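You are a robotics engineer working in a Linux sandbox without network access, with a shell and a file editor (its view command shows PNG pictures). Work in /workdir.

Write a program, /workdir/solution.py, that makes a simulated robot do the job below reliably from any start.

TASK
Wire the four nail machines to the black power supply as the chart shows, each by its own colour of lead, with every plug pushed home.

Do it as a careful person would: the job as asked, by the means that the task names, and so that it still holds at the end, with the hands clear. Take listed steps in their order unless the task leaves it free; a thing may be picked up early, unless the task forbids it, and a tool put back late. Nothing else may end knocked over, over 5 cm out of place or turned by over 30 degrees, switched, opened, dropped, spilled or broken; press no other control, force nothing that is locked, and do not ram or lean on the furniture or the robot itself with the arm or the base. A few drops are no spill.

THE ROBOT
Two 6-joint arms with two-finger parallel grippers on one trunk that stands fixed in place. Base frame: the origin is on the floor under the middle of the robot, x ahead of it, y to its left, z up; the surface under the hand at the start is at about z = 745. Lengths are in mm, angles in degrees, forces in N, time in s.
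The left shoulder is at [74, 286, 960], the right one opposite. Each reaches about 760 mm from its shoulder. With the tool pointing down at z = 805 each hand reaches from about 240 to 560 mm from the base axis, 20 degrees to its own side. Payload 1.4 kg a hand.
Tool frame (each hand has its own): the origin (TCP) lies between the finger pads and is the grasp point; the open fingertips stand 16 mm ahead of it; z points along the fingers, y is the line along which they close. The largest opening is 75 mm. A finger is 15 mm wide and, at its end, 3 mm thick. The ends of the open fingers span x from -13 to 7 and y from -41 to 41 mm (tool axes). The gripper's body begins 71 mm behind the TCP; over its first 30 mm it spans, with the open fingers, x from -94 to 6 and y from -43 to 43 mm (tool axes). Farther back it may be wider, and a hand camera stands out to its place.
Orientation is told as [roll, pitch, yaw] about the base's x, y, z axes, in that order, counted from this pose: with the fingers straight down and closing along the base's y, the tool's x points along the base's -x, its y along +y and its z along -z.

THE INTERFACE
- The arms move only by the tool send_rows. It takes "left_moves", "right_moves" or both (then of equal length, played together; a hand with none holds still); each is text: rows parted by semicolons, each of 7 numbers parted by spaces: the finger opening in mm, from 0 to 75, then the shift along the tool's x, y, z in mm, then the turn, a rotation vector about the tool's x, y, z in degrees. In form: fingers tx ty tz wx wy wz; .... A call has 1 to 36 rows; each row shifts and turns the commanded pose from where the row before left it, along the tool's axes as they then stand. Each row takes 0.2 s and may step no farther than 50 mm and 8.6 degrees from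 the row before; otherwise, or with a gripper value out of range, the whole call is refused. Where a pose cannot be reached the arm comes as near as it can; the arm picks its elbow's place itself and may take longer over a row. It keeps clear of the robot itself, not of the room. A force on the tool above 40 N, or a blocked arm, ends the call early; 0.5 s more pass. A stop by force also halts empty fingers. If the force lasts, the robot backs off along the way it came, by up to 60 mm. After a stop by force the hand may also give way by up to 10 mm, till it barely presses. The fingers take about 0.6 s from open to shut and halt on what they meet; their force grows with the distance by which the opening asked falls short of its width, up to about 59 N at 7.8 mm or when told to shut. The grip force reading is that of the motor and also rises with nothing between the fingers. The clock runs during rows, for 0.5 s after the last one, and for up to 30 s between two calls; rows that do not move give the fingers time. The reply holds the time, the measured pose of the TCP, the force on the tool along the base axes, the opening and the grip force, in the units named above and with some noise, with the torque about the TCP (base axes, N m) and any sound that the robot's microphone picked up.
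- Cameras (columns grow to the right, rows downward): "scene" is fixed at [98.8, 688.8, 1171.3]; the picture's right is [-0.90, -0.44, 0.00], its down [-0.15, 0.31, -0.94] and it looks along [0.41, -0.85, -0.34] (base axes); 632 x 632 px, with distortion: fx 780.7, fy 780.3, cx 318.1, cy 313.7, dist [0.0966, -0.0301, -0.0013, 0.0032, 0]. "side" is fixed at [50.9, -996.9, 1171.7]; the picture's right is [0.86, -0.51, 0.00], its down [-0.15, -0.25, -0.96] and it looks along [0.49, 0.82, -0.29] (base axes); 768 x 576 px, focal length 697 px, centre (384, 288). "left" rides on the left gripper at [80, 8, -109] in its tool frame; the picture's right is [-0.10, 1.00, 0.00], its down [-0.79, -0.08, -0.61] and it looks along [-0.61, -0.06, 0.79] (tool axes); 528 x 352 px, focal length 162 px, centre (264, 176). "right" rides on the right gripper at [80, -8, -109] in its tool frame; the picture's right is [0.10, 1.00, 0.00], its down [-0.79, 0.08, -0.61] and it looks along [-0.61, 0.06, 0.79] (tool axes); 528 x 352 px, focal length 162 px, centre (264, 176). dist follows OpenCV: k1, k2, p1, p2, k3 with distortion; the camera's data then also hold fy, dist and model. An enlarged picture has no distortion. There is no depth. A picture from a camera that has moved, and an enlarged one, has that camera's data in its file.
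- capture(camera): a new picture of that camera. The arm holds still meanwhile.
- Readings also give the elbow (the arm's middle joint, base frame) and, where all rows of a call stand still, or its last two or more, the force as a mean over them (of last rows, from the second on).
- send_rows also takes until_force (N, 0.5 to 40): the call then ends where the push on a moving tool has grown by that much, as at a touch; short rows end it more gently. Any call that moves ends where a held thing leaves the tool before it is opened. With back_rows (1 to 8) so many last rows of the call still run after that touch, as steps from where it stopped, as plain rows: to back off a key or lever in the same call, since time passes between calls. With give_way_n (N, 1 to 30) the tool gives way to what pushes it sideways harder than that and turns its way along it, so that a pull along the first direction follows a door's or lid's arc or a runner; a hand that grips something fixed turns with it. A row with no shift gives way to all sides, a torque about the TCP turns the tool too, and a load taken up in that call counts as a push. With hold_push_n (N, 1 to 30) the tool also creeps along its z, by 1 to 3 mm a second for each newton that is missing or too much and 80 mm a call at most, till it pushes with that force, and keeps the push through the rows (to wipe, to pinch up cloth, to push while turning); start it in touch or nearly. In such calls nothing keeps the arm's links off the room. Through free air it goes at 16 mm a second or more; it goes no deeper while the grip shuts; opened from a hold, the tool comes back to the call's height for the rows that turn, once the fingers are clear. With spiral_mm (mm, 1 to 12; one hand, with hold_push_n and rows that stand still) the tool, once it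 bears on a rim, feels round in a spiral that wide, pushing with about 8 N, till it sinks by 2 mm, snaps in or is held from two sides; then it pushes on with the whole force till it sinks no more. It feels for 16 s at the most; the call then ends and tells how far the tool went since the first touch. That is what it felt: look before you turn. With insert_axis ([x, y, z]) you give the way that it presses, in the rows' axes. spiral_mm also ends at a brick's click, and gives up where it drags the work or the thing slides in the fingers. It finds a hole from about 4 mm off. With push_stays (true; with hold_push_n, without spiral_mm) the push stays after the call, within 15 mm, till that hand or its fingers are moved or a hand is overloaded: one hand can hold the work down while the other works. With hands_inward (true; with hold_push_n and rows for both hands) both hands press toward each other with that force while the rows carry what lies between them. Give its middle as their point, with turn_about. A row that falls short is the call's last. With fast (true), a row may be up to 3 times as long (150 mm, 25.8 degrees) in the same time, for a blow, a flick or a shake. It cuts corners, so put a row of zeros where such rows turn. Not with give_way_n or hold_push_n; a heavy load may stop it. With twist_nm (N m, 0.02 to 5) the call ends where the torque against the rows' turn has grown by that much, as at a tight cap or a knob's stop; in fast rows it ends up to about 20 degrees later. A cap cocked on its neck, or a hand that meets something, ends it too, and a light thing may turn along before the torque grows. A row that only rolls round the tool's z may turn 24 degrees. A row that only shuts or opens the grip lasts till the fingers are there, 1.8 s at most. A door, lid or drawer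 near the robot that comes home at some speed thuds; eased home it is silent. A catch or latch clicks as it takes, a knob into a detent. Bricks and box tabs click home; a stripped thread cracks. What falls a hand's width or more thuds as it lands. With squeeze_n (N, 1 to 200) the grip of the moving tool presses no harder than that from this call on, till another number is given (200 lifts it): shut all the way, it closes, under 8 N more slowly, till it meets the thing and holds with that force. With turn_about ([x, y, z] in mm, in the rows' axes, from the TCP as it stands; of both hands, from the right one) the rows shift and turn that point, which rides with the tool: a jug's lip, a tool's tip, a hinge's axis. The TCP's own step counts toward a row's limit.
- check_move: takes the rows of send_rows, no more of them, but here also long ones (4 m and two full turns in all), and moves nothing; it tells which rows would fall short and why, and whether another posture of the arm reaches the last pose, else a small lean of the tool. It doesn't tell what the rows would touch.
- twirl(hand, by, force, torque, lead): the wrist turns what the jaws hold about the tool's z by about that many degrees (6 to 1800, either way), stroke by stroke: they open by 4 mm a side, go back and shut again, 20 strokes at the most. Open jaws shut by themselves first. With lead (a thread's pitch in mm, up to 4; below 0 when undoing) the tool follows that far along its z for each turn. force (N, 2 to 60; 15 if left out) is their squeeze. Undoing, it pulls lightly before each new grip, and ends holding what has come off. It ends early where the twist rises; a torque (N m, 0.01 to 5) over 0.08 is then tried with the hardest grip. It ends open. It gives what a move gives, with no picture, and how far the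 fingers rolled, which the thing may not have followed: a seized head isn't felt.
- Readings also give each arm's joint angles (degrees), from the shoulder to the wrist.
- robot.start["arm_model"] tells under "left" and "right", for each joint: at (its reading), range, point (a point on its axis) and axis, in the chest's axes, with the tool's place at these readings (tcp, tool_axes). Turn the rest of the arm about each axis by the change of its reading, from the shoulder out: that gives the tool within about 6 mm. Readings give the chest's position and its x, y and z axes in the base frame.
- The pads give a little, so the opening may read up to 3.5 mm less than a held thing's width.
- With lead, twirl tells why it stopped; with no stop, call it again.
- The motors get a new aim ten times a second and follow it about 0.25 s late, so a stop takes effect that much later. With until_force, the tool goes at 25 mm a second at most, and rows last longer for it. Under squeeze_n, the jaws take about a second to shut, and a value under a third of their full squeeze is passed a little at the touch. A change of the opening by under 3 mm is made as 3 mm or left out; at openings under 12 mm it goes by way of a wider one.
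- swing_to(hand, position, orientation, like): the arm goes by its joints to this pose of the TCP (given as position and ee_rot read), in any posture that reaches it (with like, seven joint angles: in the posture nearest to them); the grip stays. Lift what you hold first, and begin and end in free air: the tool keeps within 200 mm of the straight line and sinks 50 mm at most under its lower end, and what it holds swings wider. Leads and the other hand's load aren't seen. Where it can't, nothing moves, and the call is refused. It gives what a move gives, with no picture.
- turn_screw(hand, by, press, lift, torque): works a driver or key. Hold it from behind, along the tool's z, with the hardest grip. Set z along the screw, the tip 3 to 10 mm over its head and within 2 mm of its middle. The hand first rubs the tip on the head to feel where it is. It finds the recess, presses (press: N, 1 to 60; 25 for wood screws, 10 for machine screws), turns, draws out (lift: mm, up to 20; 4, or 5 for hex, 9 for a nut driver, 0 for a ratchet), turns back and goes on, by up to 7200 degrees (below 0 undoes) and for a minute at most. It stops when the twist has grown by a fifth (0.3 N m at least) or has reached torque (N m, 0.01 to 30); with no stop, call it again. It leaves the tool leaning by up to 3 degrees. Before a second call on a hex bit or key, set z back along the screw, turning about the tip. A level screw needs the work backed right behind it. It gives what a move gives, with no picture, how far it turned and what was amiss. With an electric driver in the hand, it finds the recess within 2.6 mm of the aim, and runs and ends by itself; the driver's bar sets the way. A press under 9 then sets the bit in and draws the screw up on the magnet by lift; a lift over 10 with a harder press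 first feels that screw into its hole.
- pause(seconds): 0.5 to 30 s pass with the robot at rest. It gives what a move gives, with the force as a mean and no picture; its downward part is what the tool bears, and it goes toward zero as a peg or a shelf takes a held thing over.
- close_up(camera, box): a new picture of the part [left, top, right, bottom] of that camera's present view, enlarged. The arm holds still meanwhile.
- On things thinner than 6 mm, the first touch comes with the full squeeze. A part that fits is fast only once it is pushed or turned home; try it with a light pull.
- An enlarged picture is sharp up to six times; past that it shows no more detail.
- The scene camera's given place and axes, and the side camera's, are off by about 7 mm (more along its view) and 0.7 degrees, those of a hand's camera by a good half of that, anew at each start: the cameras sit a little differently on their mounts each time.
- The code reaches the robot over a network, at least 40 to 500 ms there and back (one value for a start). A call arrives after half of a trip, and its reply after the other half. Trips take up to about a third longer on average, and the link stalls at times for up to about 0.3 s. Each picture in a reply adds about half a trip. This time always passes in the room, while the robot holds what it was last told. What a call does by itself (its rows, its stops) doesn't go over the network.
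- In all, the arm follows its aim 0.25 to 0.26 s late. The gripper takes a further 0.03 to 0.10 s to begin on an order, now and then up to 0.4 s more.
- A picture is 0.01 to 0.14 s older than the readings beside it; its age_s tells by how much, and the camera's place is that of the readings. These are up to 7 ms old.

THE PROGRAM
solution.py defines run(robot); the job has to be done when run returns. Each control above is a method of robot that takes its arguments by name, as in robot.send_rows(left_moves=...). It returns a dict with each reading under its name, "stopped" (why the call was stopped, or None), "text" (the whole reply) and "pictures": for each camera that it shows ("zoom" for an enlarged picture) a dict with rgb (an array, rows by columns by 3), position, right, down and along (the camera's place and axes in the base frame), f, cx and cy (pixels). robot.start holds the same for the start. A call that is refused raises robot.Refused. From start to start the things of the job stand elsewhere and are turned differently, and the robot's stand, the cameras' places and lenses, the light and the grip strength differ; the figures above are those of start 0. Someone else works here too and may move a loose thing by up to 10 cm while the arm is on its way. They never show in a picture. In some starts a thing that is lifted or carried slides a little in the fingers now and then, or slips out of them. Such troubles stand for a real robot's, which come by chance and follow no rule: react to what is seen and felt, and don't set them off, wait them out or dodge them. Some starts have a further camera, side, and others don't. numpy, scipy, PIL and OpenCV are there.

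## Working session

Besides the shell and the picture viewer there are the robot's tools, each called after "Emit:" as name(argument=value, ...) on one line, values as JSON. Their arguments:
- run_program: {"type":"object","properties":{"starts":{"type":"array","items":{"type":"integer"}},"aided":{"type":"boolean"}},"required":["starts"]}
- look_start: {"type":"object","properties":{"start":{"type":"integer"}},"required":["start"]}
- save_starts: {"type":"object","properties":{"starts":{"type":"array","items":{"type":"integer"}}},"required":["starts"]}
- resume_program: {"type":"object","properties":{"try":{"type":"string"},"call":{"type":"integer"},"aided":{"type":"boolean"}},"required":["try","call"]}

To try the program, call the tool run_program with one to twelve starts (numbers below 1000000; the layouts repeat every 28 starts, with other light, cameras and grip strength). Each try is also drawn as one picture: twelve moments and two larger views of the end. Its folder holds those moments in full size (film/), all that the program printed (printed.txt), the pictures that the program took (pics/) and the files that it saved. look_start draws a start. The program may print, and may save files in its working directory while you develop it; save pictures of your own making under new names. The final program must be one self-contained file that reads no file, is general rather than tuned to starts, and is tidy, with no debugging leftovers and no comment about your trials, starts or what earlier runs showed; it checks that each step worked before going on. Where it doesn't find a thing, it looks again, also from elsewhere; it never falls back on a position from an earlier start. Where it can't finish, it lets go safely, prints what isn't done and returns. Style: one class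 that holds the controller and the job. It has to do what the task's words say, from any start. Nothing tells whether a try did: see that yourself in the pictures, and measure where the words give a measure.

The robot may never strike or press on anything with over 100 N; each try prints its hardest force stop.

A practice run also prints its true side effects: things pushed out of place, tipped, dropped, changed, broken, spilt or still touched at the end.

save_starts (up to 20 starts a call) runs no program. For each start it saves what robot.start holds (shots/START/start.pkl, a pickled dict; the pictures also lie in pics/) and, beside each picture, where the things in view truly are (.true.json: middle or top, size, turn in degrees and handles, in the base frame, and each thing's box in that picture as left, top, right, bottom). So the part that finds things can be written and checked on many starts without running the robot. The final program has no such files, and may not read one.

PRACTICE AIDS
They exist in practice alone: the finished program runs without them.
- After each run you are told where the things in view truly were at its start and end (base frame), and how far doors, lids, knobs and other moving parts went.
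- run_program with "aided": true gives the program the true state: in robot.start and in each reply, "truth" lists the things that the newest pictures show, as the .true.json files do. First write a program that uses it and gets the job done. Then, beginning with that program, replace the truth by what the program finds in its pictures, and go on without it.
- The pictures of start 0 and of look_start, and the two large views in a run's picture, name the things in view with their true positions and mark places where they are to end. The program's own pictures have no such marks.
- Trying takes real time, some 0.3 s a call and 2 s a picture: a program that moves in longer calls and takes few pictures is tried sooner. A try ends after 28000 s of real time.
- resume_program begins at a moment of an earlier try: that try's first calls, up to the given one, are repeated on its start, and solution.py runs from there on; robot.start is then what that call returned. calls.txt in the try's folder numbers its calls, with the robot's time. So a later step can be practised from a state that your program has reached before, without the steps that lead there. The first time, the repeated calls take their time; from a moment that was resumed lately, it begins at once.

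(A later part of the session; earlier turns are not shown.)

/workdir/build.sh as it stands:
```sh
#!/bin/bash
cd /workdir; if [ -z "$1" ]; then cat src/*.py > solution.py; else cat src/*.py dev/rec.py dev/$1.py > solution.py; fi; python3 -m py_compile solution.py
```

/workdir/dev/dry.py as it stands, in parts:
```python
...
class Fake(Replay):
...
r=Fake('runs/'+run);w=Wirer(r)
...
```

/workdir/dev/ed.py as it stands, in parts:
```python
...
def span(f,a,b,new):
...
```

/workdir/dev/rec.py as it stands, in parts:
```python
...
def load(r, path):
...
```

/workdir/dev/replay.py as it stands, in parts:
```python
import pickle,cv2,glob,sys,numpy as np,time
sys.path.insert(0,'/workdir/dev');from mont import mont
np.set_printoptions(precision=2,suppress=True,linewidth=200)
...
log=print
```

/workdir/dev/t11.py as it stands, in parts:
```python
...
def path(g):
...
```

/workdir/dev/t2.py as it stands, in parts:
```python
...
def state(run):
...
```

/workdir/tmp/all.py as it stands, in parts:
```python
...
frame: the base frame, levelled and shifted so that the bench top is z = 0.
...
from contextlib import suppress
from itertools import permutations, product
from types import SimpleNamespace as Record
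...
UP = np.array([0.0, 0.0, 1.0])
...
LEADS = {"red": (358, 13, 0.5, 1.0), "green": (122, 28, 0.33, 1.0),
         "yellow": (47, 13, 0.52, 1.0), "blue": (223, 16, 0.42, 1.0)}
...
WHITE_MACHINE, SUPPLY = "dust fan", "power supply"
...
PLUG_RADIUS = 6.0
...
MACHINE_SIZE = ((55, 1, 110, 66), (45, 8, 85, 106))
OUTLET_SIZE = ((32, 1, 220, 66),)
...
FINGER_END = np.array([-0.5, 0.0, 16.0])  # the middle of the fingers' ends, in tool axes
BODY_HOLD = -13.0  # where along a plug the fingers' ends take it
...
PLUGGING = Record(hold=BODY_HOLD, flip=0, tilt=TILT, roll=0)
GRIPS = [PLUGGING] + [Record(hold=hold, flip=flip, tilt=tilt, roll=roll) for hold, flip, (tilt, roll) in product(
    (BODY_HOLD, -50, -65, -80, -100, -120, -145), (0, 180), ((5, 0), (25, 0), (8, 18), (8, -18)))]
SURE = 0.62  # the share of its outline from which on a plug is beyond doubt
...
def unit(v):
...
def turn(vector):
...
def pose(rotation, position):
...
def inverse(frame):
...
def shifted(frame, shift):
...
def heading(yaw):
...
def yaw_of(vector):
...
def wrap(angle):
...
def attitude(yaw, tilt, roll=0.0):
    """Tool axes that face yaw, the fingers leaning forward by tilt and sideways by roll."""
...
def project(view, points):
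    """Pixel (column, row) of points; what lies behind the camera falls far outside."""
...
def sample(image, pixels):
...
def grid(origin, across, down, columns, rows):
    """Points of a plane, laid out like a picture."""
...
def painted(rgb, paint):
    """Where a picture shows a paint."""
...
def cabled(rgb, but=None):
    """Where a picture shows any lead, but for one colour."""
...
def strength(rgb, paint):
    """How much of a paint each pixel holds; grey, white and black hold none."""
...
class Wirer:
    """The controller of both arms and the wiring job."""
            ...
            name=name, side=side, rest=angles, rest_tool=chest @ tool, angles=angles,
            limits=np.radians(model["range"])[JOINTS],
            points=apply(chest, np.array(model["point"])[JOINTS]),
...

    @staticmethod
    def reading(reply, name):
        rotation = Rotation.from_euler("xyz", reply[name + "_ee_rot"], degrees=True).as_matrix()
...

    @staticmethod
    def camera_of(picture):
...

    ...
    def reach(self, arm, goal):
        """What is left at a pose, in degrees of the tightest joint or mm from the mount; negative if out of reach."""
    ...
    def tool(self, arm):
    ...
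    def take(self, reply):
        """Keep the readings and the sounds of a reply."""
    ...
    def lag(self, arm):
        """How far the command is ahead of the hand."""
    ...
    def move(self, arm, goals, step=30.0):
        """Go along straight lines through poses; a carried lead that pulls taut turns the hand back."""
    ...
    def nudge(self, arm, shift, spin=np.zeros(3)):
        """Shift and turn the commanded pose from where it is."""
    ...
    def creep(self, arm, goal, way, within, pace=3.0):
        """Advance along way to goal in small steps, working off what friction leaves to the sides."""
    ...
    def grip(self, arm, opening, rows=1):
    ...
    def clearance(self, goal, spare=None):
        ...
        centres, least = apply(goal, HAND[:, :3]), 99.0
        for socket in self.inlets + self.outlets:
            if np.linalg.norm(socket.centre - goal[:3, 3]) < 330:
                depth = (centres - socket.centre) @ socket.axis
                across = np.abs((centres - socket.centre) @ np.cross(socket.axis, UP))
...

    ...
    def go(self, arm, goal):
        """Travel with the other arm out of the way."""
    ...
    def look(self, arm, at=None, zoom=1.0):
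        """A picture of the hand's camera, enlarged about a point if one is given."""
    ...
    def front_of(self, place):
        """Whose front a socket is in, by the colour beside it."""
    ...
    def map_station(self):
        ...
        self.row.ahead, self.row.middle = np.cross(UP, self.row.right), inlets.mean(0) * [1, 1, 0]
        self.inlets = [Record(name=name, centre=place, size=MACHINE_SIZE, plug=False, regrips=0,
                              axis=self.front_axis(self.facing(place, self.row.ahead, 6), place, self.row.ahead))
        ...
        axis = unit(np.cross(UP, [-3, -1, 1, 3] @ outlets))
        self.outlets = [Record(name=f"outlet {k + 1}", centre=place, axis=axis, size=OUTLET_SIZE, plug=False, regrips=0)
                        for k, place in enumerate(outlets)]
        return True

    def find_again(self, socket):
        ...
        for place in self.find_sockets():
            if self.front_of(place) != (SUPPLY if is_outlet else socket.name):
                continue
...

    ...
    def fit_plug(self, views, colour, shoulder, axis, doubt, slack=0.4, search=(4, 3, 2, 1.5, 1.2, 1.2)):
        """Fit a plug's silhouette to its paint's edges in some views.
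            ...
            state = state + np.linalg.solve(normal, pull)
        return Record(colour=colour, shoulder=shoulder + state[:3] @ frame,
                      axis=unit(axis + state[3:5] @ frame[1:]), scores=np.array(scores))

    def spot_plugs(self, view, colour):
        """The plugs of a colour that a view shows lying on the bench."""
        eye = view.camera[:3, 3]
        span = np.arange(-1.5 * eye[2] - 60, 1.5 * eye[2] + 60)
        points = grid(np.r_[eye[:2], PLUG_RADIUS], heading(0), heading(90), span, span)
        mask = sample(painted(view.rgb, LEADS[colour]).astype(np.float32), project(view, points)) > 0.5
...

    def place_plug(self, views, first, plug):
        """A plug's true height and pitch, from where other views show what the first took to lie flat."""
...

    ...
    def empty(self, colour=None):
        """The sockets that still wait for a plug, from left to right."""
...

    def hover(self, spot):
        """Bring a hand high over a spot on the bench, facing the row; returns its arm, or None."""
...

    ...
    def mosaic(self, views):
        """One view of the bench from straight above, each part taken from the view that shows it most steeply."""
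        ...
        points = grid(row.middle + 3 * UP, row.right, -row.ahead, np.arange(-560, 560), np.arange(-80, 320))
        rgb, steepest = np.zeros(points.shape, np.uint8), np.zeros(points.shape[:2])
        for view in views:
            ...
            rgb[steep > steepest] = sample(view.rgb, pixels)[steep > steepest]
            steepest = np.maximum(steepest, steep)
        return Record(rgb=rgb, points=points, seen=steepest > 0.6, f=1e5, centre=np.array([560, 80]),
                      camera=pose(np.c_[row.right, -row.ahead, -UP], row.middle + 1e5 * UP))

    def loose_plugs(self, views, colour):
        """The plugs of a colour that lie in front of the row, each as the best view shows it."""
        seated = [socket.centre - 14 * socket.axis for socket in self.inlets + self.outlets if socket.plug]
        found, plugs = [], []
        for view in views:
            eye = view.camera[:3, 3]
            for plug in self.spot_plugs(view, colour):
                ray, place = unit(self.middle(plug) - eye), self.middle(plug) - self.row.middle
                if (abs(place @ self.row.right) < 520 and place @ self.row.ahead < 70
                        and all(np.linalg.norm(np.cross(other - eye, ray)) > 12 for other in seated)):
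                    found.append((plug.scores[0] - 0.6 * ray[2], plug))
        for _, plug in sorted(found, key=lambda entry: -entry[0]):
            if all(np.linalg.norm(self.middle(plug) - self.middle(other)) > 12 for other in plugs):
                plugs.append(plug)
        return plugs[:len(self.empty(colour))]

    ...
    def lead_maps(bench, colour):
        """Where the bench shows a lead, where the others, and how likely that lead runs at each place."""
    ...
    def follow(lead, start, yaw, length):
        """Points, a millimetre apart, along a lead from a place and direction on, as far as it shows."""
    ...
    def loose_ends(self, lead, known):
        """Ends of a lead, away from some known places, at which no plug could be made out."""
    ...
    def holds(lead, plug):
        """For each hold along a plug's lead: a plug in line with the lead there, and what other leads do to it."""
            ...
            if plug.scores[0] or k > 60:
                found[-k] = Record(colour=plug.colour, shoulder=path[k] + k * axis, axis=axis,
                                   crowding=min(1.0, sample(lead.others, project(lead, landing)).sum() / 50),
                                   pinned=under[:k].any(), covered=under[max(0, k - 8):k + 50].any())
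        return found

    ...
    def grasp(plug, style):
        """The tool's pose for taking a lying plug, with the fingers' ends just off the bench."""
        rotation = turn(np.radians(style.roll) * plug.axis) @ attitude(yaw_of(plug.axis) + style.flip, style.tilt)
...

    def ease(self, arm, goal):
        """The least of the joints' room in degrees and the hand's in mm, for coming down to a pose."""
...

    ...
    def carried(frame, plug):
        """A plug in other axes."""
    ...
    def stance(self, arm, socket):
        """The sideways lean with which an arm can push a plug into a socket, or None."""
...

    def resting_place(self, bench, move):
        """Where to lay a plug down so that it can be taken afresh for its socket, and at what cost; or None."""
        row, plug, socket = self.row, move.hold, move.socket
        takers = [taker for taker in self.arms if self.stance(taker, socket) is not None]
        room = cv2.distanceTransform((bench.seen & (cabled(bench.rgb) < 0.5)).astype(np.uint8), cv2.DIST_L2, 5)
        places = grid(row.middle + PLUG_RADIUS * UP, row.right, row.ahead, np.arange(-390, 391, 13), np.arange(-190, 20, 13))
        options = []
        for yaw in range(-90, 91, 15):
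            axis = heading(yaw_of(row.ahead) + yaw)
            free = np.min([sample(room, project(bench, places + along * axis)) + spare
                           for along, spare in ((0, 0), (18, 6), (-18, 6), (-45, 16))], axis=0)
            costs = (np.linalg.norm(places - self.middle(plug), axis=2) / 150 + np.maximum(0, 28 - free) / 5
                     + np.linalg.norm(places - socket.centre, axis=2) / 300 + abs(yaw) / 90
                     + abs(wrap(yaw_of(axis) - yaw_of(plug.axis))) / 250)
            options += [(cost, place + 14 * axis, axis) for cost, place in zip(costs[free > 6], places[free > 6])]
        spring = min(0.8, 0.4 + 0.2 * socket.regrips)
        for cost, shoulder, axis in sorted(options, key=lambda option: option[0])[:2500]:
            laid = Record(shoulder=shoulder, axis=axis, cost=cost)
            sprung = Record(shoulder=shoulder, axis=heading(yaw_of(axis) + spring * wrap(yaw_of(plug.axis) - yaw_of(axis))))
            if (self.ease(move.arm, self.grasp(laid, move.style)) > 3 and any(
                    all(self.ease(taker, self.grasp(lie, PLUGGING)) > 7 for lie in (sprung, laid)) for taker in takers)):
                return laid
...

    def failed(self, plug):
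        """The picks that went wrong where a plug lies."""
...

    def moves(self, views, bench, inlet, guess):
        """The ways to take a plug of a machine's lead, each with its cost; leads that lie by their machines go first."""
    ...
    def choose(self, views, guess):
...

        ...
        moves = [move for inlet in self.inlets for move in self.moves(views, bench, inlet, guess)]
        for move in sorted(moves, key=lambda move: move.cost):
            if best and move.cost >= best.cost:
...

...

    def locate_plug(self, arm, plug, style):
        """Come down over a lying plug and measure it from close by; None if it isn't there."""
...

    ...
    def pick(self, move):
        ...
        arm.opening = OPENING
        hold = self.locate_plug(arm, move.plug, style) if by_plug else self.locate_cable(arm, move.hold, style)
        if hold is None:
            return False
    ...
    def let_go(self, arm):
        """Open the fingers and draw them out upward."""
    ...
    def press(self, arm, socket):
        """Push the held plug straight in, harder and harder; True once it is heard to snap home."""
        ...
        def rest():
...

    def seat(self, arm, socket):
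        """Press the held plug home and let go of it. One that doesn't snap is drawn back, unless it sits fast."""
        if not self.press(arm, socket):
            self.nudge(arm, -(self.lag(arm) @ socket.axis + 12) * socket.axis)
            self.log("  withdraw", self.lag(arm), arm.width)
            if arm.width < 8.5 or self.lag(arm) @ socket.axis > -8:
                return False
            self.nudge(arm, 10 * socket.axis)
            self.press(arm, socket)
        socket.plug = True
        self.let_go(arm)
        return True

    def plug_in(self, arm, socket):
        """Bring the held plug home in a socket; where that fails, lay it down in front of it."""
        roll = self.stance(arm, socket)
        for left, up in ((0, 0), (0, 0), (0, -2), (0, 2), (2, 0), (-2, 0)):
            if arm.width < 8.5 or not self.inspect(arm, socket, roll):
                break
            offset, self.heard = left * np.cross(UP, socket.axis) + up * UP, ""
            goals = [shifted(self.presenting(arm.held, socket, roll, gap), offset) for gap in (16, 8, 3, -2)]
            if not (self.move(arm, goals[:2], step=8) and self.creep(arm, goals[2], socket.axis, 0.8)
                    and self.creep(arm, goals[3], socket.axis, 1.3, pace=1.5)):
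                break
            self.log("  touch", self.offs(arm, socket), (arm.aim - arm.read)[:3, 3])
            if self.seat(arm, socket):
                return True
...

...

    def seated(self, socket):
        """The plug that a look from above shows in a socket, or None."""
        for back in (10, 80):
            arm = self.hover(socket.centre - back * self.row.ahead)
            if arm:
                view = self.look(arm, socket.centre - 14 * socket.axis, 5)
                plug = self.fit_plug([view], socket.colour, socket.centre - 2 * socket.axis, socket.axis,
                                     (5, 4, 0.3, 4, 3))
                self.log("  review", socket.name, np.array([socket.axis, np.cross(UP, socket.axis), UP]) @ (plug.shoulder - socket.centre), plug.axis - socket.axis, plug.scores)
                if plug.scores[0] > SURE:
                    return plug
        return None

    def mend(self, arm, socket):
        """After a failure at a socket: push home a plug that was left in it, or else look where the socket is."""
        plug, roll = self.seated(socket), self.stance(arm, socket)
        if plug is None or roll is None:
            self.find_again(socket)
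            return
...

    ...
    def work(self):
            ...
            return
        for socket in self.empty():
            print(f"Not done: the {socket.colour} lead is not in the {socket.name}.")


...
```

```bash
cd /workdir && export OMP_NUM_THREADS=1 OPENBLAS_NUM_THREADS=1 && cat > /tmp/e2.py <<'E'
import sys;sys.path.insert(0,'/workdir/dev');from ed import *
span('30_plugs','    def place_plug(','    @staticmethod\n    def middle','''    def place_plug(self, views, plug):
        """A plug's true height and pitch, from where views from its sides show what was taken to lie flat."""
        rays = plug.shoulder - np.outer([0, 28], plug.axis) - plug.eye
        heights = np.array([(a, b) for a, b in product(range(3, 40, 2), range(5, 58, 3)) if -12 < b - a < 24])
        shifts = np.array(list(product((-4, 0, 4), (-2, 0, 2)))) @ [plug.axis, np.cross(UP, plug.axis)]
        ends = plug.eye + rays * ((heights - plug.eye[2]) / rays[:, 2])[..., None] + shifts[:, None, None]
        nose, tail = np.moveaxis(ends.reshape(-1, 2, 1, 3), 1, 0)
        middles, axes = (nose + tail) / 2, unit(nose - tail)
        along, across = np.array(list(product((-13, -7, 0, 7, 13), (-5, 0, 5))) + [(-18, 0), (-23, 0)]).T[..., None]
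        scores = -middles[:, 0, 2] / 400
        for view in views:
            points = middles + along * axes + across * unit(np.cross(axes, middles - view.camera[:3, 3]))
            paint = strength(sample(view.rgb, project(view, points)), LEADS[plug.colour])
            scores = scores + np.minimum(1, paint / 0.25).mean(1)
        middle, axis = middles[scores.argmax(), 0], axes[scores.argmax(), 0]
        return self.fit_plug(views, plug.colour, middle + 14 * axis, axis, (4, 4, 4, 10, 10), 0.3)

''')
sub('30_plugs','''    def spot_plugs(self, view, colour):
        """The plugs of a colour that a view shows lying on the bench."""''','''    def spot_plugs(self, view, colour, height=PLUG_RADIUS):
        """The plugs of a colour that a view shows, taken to lie level at a height."""''')
sub('30_plugs','np.r_[eye[:2], PLUG_RADIUS]','np.r_[eye[:2], height]')
sub('30_plugs','''        return Record(colour=colour, shoulder=shoulder + state[:3] @ frame,
                      axis=unit(axis + state[3:5] @ frame[1:]), scores=np.array(scores))''','''        return Record(colour=colour, shoulder=shoulder + state[:3] @ frame, axis=unit(axis + state[3:5] @ frame[1:]),
                      scores=np.array(scores), eye=views[0].camera[:3, 3])''')
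# mosaic eyes
sub('40_plan','''        rgb, steepest = np.zeros(points.shape, np.uint8), np.zeros(points.shape[:2])''','''        rgb, eyes, steepest = np.zeros(points.shape, np.uint8), points + 250 * UP, np.zeros(points.shape[:2])''')
sub('40_plan','''            steepest = np.maximum(steepest, steep)
        return Record(rgb=rgb, points=points, seen''','''            eyes[steep > steepest] = view.camera[:3, 3]
            steepest = np.maximum(steepest, steep)
        return Record(rgb=rgb, points=points, eyes=eyes, seen''')
span('40_plan','    def loose_plugs(','        for _, plug in sorted(found','''    def loose_plugs(self, views, colour):
        """The plugs of a colour that lie in front of the row, each as the best view shows it."""
        found, plugs = [], []
        for view in views:
            spotted = self.spot_plugs(view, colour)
            rays = unit(np.reshape([self.middle(plug) - plug.eye for plug in spotted], (-1, 3)))
            loose = np.ones(len(spotted), bool)
            for socket in self.filled(colour):
                gaps = np.linalg.norm(np.cross(socket.centre - 14 * socket.axis - view.camera[:3, 3], rays), axis=1)
                loose &= gaps > np.clip(gaps.min(initial=40), 12, 40)
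            for plug, ray in zip(compress(spotted, loose), rays[loose]):
                place = self.middle(plug) - self.row.middle
                if abs(place @ self.row.right) < 520 and place @ self.row.ahead < 70:
                    found.append((plug.scores[0] - 0.6 * ray[2], plug))
''')
sub('00_head','import permutations, product','import compress, permutations, product')
sub('40_plan','''    def hover(self''','''    def filled(self, colour):
        return [socket for socket in self.inlets + self.outlets if socket.plug and socket.colour == colour]

    def hover(self''')
sub('40_plan','''                found[-k] = Record(colour=plug.colour, shoulder=path[k] + k * axis, axis=axis,
''','''                found[-k] = Record(colour=plug.colour, shoulder=path[k] + k * axis, axis=axis,
                                   eye=sample(lead.eyes, project(lead, path[k][None, None]).round())[0, 0],
''')
span('40_plan','        """The tool\'s pose for taking a lying plug','    def ease(','''        """The tool's pose for taking a lead, with the fingers' ends just off the bench or past what they take."""
        pitch = np.degrees(np.arcsin(plug.axis[2])) * (style is PLUGGING)
        rotation = (turn(np.radians(style.roll) * plug.axis)
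                    @ attitude(yaw_of(plug.axis) + style.flip, style.tilt + pitch - np.clip(pitch, -4, 4)))
        x, y, z = plug.shoulder + style.hold * plug.axis
        height = max(0, z - PLUG_RADIUS - 1) + np.abs(rotation[2, :2]) @ [6.5, 8]
        return pose(rotation, [x, y, height] - rotation @ FINGER_END)

''')
span('40_plan','    def resting_place(','        spring = ','''    def resting_place(self, bench, move):
        """Where to lay a plug down so that it can be taken afresh for its socket, and at what cost; or None."""
        row, plug, socket, hold = self.row, move.hold, move.socket, move.style.hold
        takers = [taker for taker in self.arms if self.stance(taker, socket) is not None]
        room = cv2.distanceTransform((bench.seen & (cabled(bench.rgb) < 0.5)).astype(np.uint8), cv2.DIST_L2, 5)
        places = grid(row.middle + PLUG_RADIUS * UP, row.right, row.ahead,
                      np.arange(-390, 391, 13), np.arange(-190, 20, 13))
        basic = (np.linalg.norm(places - self.middle(plug), axis=2) / 150
                 + np.linalg.norm(places - socket.centre, axis=2) / 300
                 + np.maximum(0, (places - row.middle) @ row.ahead + 30 - hold / 3) / 25)
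        options = []
        for yaw in range(-90, 91, 15):
            axis = heading(yaw_of(row.ahead) + yaw)
            free = np.min([sample(room, project(bench, places + along * axis)) + spare
                           for along, spare in ((0, 0), (18, 6), (-18, 6), (-45, 16))], axis=0)
            scatter = np.maximum(0, -hold / 2 - sample(room, project(bench, places + hold / 4 * axis)))
            costs = (basic + np.maximum(0, 28 - free) / 5 + scatter / 15 + abs(yaw) / 90
                     + abs(wrap(yaw_of(axis) - yaw_of(plug.axis))) / 250
                     + 2 * self.buried(move.others, places - 60 * axis, move.plug.path[-1]))
            options += [(cost, place + 14 * axis, axis) for cost, place in zip(costs[free > 6], places[free > 6])]
''')
span('40_plan','    def moves(','        for move in sorted(moves','''    def lying(self, views, bench, colour, guess):
        """The loose ends of a lead, each with the path of its cable and the places to hold it."""
        sockets, lead = self.empty(colour), self.lead_maps(bench, colour)
        plugs = self.loose_plugs(views, colour)
        for plug in plugs:
            body = plug.shoulder - np.outer(np.arange(38), plug.axis)
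            plug.path = np.concatenate([body[:-1], self.follow(lead, body[-1], yaw_of(-plug.axis), 170)])
        sure = [(plug.path[min(45, len(plug.path) - 1)], 5) for plug in plugs if plug.scores[0] > SURE]
        ends = []
        if guess and len(sure) < len(sockets):
            ends = self.loose_ends(lead, sure + [(socket.centre, 70) for socket in self.filled(colour)])
        for plug in plugs + ends:
            plug.holds, plug.twisting = self.holds(lead, plug), None
            self.log("seen", plug.colour, *plug.shoulder[:2].round(), round(yaw_of(plug.axis)), round(plug.scores[0], 2),
                     " ".join(f"{-k}:{h.crowding:.1f}" + "c" * int(h.covered) for k, h in sorted(plug.holds.items())[::-1]))
        if len(plugs) == 2:
            right = np.cross(plugs[0].axis + plugs[1].axis, UP)
            for plug, socket in zip(sorted(plugs, key=lambda plug: plug.shoulder @ right), sockets[::-1]):
                plug.twisting = socket
        return plugs + ends

    @staticmethod
    def buried(plugs, start, end):
        """How many of some plugs a cable would crowd that came to lie from start to end."""
        count, way = 0, end - start
        for plug in plugs:
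            spot = plug.shoulder - 20 * plug.axis
            share = np.clip(np.sum((spot - start) * way, -1) / np.sum(way ** 2, -1), 0, 1)[..., None]
            count = count + np.clip((45 - np.linalg.norm((start + share * way - spot)[..., :2], axis=-1)) / 30, 0, 1)
        return count

    def moves(self, plug, others):
        """The ways to take a plug to each of its sockets, with their costs; those that disturb little go first."""
        sockets, failures = self.empty(plug.colour), self.failed(plug)
        for arm, socket in product(self.arms, sockets):
            able, front = self.stance(arm, socket) is not None, socket.centre - 110 * socket.axis
            drawn = np.linalg.norm(socket.centre - plug.path[-1]) - len(plug.path)
            upset = (6 * self.buried(others, front, plug.path[-1]) + 6 * (socket is plug.twisting)
                     + (drawn / 50 if len(sockets) == 2 else 1.5 + drawn / 200))
            for style in (style for style in GRIPS if style.hold in plug.holds):
                hold, direct = plug.holds[style.hold], able and style is PLUGGING
                cost = (upset + 40 * np.clip(0.7 - plug.scores[0], 0, 0.25) + 7 * hold.crowding + 8 * hold.covered
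                        + (BODY_HOLD - style.hold) / 60 + style.flip / 180 + abs(style.roll) / 30
                        + (2 + socket.regrips) * (not direct)
                        + sum(0.5 + 2 * (failure.style.hold == style.hold) + 2 * (failure.style == style)
                              for failure in failures))
                yield Record(cost=cost, plug=plug, others=others, hold=hold, arm=arm, style=style, socket=socket,
                             direct=direct)

    def choose(self, views, guess):
        """The most promising next move: a plug, its socket, the arm and grip, and where to regrip if need be.

        With guess, a lead may also be taken near an end whose plug is not made out.
        """
        bench, best, searches = self.mosaic(views), None, 0
        plugs = [plug for colour in LEADS if self.empty(colour) for plug in self.lying(views, bench, colour, guess)]
        sure = [plug for plug in plugs if plug.scores[0] > SURE]
        moves = [move for plug in plugs for move in self.moves(plug, [other for other in sure if other is not plug])]
''')
span('50_act','    def locate_plug(','    @staticmethod\n    def dangle','''    def both_sides(self, arm, hold, style):
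        """Two close views of a hold on a lead from above, one from each side of it."""
        spot, aside = (hold.shoulder + style.hold * hold.axis) * [1, 1, 0], 40 * np.cross(UP, hold.axis)
        pairs = [[pose(attitude(yaw, tilt), spot - attitude(yaw, tilt) @ [45, 0, 140] + side * aside) for side in (-1, 1)]
                 for tilt in (0, 15, 30) for yaw in (yaw_of(hold.axis) + style.flip, yaw_of(self.row.ahead))]
        views = []
        for goal in max(pairs, key=lambda pair: min(3, *(self.reach(arm, goal) for goal in pair))):
            self.go(arm, goal)
            views.append(self.look(arm, spot + 10 * UP, 5))
        return views

    def locate_plug(self, arm, views, plug, style):
        """Come down over a loose plug and measure it from close by; None if it isn't there or can't be taken."""
        plug = self.place_plug(views, plug)
        self.log("placed", plug.shoulder, yaw_of(plug.axis).round(), np.degrees(np.arcsin(plug.axis[2])).round(), plug.scores)
        if plug.scores.max() < 0.5 or plug.shoulder[2] > 28 or self.ease(arm, self.grasp(plug, style)) < -1:
            self.log("pick: not there", plug.scores, self.ease(arm, self.grasp(plug, style)))
            return None
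        self.go(arm, shifted(self.grasp(plug, style), 60 * UP))
        views = [self.look(arm, self.middle(plug), 3)]
        plug = self.fit_plug(views, plug.colour, plug.shoulder, plug.axis, (3, 4, 2, 3, 2))
        self.move(arm, [shifted(self.grasp(plug, style), 24 * UP)], step=12)
        views.insert(0, self.look(arm, self.middle(plug), 3))
        plug = self.fit_plug(views, plug.colour, plug.shoulder, plug.axis, (3, 4, 2, 3, 2))
        self.log("pick", plug.shoulder, yaw_of(plug.axis).round(), np.degrees(np.arcsin(plug.axis[2])).round(), plug.scores)
        return plug if plug.scores[0] > 0.3 and plug.scores.max() > 0.5 else None

    def locate_cable(self, arm, views, hold, style):
        """Find how high a stretch of cable lies, come down over it and centre on it; None if it isn't there."""
        def cover(view, spots):
            pixels = project(view, spots[:, None] + np.outer(np.arange(-4, 5), hold.axis))
            paint = painted(view.rgb, LEADS[hold.colour]).astype(np.float32)
            return sample(cv2.GaussianBlur(paint, (0, 0), 4), pixels).mean(1)

        spot, left = hold.shoulder + style.hold * hold.axis, np.cross(UP, hold.axis)
        spots = grid(spot, left, unit(hold.eye - spot), np.arange(-6, 7), np.arange(-3, 75)).reshape(-1, 3)
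        scores = np.min([cover(view, spots) for view in views], axis=0) - np.linalg.norm(spots - spot, axis=1) / 300
        self.log("placed cable", spots[scores.argmax()] - spot, scores.max().round(2))
        spot = spots[scores.argmax()] if scores.max() > 0.25 else spot
        hold = Record(colour=hold.colour, shoulder=spot - style.hold * hold.axis, axis=hold.axis)
        if self.ease(arm, self.grasp(hold, style)) < -1:
            return None
        self.go(arm, shifted(self.grasp(hold, style), 35 * UP))
        across = np.arange(-12, 12.1, 0.5)
        scores = cover(self.look(arm, spot, 3), spot + np.outer(across, left)) - np.abs(across) / 60
        self.log("pick cable", across[scores.argmax()], scores.max().round(2))
        hold.shoulder += across[scores.argmax()] * left
        return hold if scores.max() > 0.25 else None

''')
sub('50_act','''        hold = self.locate_plug(arm, move.plug, style) if by_plug else self.locate_cable(arm, move.hold, style)
''','''        views = self.both_sides(arm, move.hold, style)
        hold = (self.locate_plug(arm, views, move.plug, style) if by_plug
                else self.locate_cable(arm, views, move.hold, style))
''')
span('50_act','    def seat(','    def plug_in(','''    def seat(self, arm, socket):
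        """Press the held plug home and let go of it; False if it didn't snap and was drawn out again.

        A plug that sticks short of home is taken farther back and pressed anew.
        """
        for _ in range(3):
            socket.home = self.press(arm, socket)
            if socket.home:
                break
            place = self.tool(arm)
            self.nudge(arm, -(self.lag(arm) @ socket.axis + 12) * socket.axis)
            self.log("  withdraw", self.lag(arm), arm.width)
            if arm.width < 8.5 or self.lag(arm) @ socket.axis > -8:
                return False
            self.nudge(arm, 10 * socket.axis)
            self.grip(arm, 18, 2)
            self.creep(arm, shifted(place, -4 * socket.axis), -socket.axis, 1.0)
            self.grip(arm, 0, 2)
            arm.held = self.carried(inverse(self.tool(arm)) @ place, arm.held)
            if arm.width < 8.5:
                return False
        socket.plug = True
        self.let_go(arm)
        return True

''')
span('50_act','    def seated(','    def mend(','''    def seated(self, socket):
        """The plug that a look from above shows in a socket, or None."""
        for back in (10, 80):
            arm = self.hover(socket.centre - back * self.row.ahead)
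            if arm:
                view = self.look(arm, socket.centre - 14 * socket.axis, 4)
                plugs = [self.fit_plug([view], socket.colour, socket.centre - 2 * socket.axis, socket.axis,
                                       (5, 4, 0.3, 4, 3))]
                if plugs[0].scores[0] < SURE:
                    plugs = self.spot_plugs(view, socket.colour, socket.centre[2])
                for plug in plugs:
                    self.log("  review", socket.name, np.array([socket.axis, np.cross(UP, socket.axis), UP]) @ (plug.shoulder - socket.centre), plug.axis - socket.axis, plug.scores)
                    off = np.linalg.norm(np.cross(plug.shoulder - socket.centre, socket.axis))
                    if plug.scores[0] > SURE and off < (50 if socket.plug else 4):
                        return plug
        return None

''')
sub('20_survey','''            if self.front_of(place) != (SUPPLY if is_outlet else socket.name):''','''            if abs(place[2] - socket.centre[2]) > 4 or self.front_of(place) != (SUPPLY if is_outlet else socket.name):''')
sub('20_survey','size=MACHINE_SIZE, plug=False,','size=MACHINE_SIZE, plug=False, home=False,')
sub('20_survey','''size=OUTLET_SIZE, plug=False, regrips=0)
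                        for''','''size=OUTLET_SIZE, plug=False,
                               home=False, regrips=0) for''')
sub('50_act','''        for socket in self.empty():
            print(f"Not done: the {socket.colour} lead is not in the {socket.name}.")''','''        for socket in self.inlets + self.outlets:
            if not (socket.plug and socket.home):
                print(f"Not done: the {socket.colour} lead is not home in the {socket.name}.")''')
E
python3 /tmp/e2.py && cat dev/dry.py | head -40; cat > dev/t21.py <<'E'
# choose on cached scans: t21.py run:ck,ck
from replay import *
Wirer.log=lambda s,*a:None
I,L=[],[]
for a in sys.argv[1:]:
    run,sel=a.split(':');C=pickle.load(open(f'tmp/sc_{run}.pkl','rb'))
    for k in sel.split(','):
        n,d,vs,found,T=C[int(k)];w=Wirer.__new__(Wirer);w.__dict__=d;w.failures=[];t=time.time();m=w.choose(vs,False)
        print(run,k,n,round(time.time()-t),m.plug.colour,m.socket.name,m.arm.name,list(vars(m.style).values()),round(m.cost,1),m.rest and (m.rest.shoulder.round(),round(m.rest.cost,1)))
E
timeout 500 python3 dev/t21.py 021_start13:0,1,2,3,4,5,8 021_start18:0,2,3,15 021_start19:0,5,11 021_start22:0,2,5 2>&1 | tail -30 | cut -c1-200
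```

```text
# dry run: survey replayed, then a fake robot that follows commands and repeats recorded pictures nearest in pose
from replay import *
run=sys.argv[1]
class Fake(Replay):
    def __init__(s,run):
        super().__init__(run);s.free=False
        s.pics=[(n,k,c) for n,k,c in s.calls if n in('capture','close_up')]
    def __getattr__(s,name):
        f=Replay.__getattr__(s,name)
        def g(**k):
            if not s.free: return f(**k)
            s.calls.append(0);r=dict(s.last);r.update(stopped=None,text='',heard='snap')
            if name=='send_rows':
                for a in w.arms:
                    q=w.solve(a,w.level@a.aim)
                    r[a.name+'_position']=a.aim[:3,3];r[a.name+'_ee_rot']=Rotation.from_matrix(a.aim[:3,:3]@TOOL_DOWN).as_euler('xyz',degrees=True)
                    r[a.name+'_joint angles']=np.insert(np.degrees(a.angles if q is None else q),2,0);r[a.name+'_gripper_width']=a.opening or 10.8
                s.last=r
            elif name in('capture','close_up'):
                a=w.arms[k['camera']=='right'];key=a.name if name=='capture' else 'zoom'
                c=min((c for n,kk,c in s.pics if n==name and kk['camera']==a.name),key=lambda c:np.linalg.norm(c['pictures'][key]['position']-(a.read@a.mount)[:3,3]))
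                r['pictures']={key:{**c['pictures'][key],'rgb':cv2.imdecode(c['pictures'][key]['rgb'],1)}}
            return r
        return g
r=Fake('runs/'+run);w=Wirer(r)
d=pickle.load(open(f'tmp/sv_{run}.pkl','rb'));d['robot']=r;w.__dict__.update(d);r.last=r.start;r.free=True
w.survey=lambda:True
for a in w.arms: a.lost=False
N=[0]
def lg(s,*a):
    if a[0].strip() in('MOVE','press','review'): print(*a[:2],end='|')
Wirer.log=lg
w.work()
021_start13 0 84 3 red outlet 4 right [-13.0, 0, 35.0, 0] 0.5 None
021_start13 1 150 3 red outlet 4 right [-13.0, 0, 35.0, 0] 0.5 None
021_start13 2 213 3 red outlet 4 right [-13.0, 0, 35.0, 0] 0.5 None
021_start13 3 260 3 blue brush cleaner right [-13.0, 0, 35.0, 0] 3.1 None
021_start13 4 308 2 red outlet 4 right [-13.0, 0, 35.0, 0] 0.5 None
021_start13 5 356 7 red nail drill right [-50, 0, 5, 0] 6.8 (array([352., -63.,   6.]), np.float64(1.9))
021_start13 8 477 5 yellow wax warmer left [-50, 0, 25, 0] 8.6 (array([ 456., -102.,    6.]), np.float64(1.7))
021_start18 0 84 3 green dust fan left [-13.0, 0, 35.0, 0] -2.3 None
021_start18 2 185 3 blue brush cleaner right [-80, 0, 5, 0] 1.1 (array([ 430., -232.,    6.]), np.float64(1.5))
021_start18 3 239 3 yellow outlet 2 left [-13.0, 0, 35.0, 0] 4.8 None
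021_start18 15 790 4 red outlet 4 right [-145, 0, 5, 0] 6.8 (array([ 357., -154.,    6.]), np.float64(1.8))
021_start19 0 81 3 blue brush cleaner right [-13.0, 0, 35.0, 0] -1.6 None
021_start19 5 317 4 red outlet 4 right [-13.0, 0, 8, -18] 3.6 (array([424.,  17.,   6.]), np.float64(1.5))
021_start19 11 586 7 red outlet 4 left [-145, 0, 5, 0] 8.0 (array([ 307., -251.,    6.]), np.float64(2.3))
021_start22 0 81 3 red outlet 4 right [-13.0, 0, 35.0, 0] -0.3 None
021_start22 2 172 3 red outlet 4 right [-13.0, 0, 35.0, 0] -0.3 None
021_start22 5 306 2 red outlet 4 right [-13.0, 0, 35.0, 0] 0.3 None
```

```bash
cd /workdir && export OMP_NUM_THREADS=1 OPENBLAS_NUM_THREADS=1 && python3 - <<'E'
s=open('dev/dry.py').read()
s=s[:s.index("r=Fake(")]+'''r=Fake('runs/'+run);w=Wirer(r)
d=pickle.load(open(f'runs/{run}/ck_{sys.argv[2]}.pkl','rb'))[0];d['robot']=r;w.__dict__.update(d);r.last=r.start;r.free=True
w.survey=lambda:True;w.failures=[]
for s in w.inlets+w.outlets: s.home=s.plug
def lg(s,*a):
    if a[0]!='seen': print(*a[:3],end='|',flush=True)
Wirer.log=lg
w.work()
'''
open('dev/dry.py','w').write(s)
E
(timeout 60 python3 -u dev/dry.py 021_start14 84 2>&1 | tail -8| cut -c1-900) & (timeout 60 python3 -u dev/dry.py 021_start18 790 2>&1 | tail -8 | cut -c1-900); wait; ./build.sh x
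```

```text
MOVE green [495. 136.   7.]|placed cable [0. 0. 0.] 0.0|pick cable 0.0 0.0|MOVE yellow [403.   1.   5.]|placed [402.02   4.97   3.  ] -94.0|pick: not there [0. 0.] 55.877839270308506|MOVE yellow [564. -59.   6.]|placed cable [0. 0. 0.] 0.0|pick cable 7.0 0.81|  width 10.8 [-0.13  0.09 -2.31]|MOVE green [494. 134.   7.]|placed cable [0. 0. 0.] 0.0|pick cable 0.0 0.0|MOVE green [563. -69.   7.]|placed cable [ -8.43 -14.35  13.69] 0.13|pick cable 0.0 0.0|MOVE blue [ 503. -432.    7.]|placed cable [0. 0. 0.] 0.0|pick cable 0.0 0.0|MOVE yellow [566. -57.   6.]|placed cable [ 1.9   1.97 -1.56] 0.54|pick cable 7.5 0.87|  width 10.8 [-0.14  0.09 -2.31]|MOVE blue [ 502. -434.    7.]|placed cable [0. 0. 0.] 0.0|pick cable 0.0 0.0|MOVE blue [ 371. -277.    3.]|placed [ 367.63 -275.68    2.93] -27.0|pick: not there [0. 0.] 25.111450654031366|MOVE green [355. -64.   5.]|placed [348.09 -51.84  14.99] 
MOVE red [372. -81.   5.]|placed [365.15 -84.15   3.8 ] 11.0|pick: not there [0.18 0.14] -3.9909459562899094|MOVE red [372. -81.   5.]|placed cable [  8.81 -16.91  71.03] 0.07|pick cable -8.0 0.75|  width 10.8 [-0.08  0.12 -2.32]|MOVE red [372. -81.   5.]|placed [365.55 -84.6    4.12] 10.0|pick: not there [0.21 0.15] -3.356231302049437|MOVE red [372. -81.   5.]|placed cable [  8.81 -16.91  71.03] 0.07|pick cable 2.0 0.92|  width 10.8 [-0.06  0.12 -2.32]|MOVE red [372. -81.   5.]|placed [365.55 -84.6    4.12] 10.0|pick: not there [0.21 0.15] 31.859592104460802|MOVE red [372. -81.   5.]|placed cable [  8.81 -16.91  71.03] 0.07|pick cable -11.0 0.71|  width 10.8 [-0.03  0.14 -2.32]|MOVE red [372. -81.   5.]|placed [372.9  -84.69  11.15] -1.0|pick: not there [0.14 0.  ] 37.94743548057148|MOVE red [352.   5.   4.]|placed [350.9    1.48   2.57] 70.0|pick: not there [0. 0.] 50.60498698236092|MO
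```

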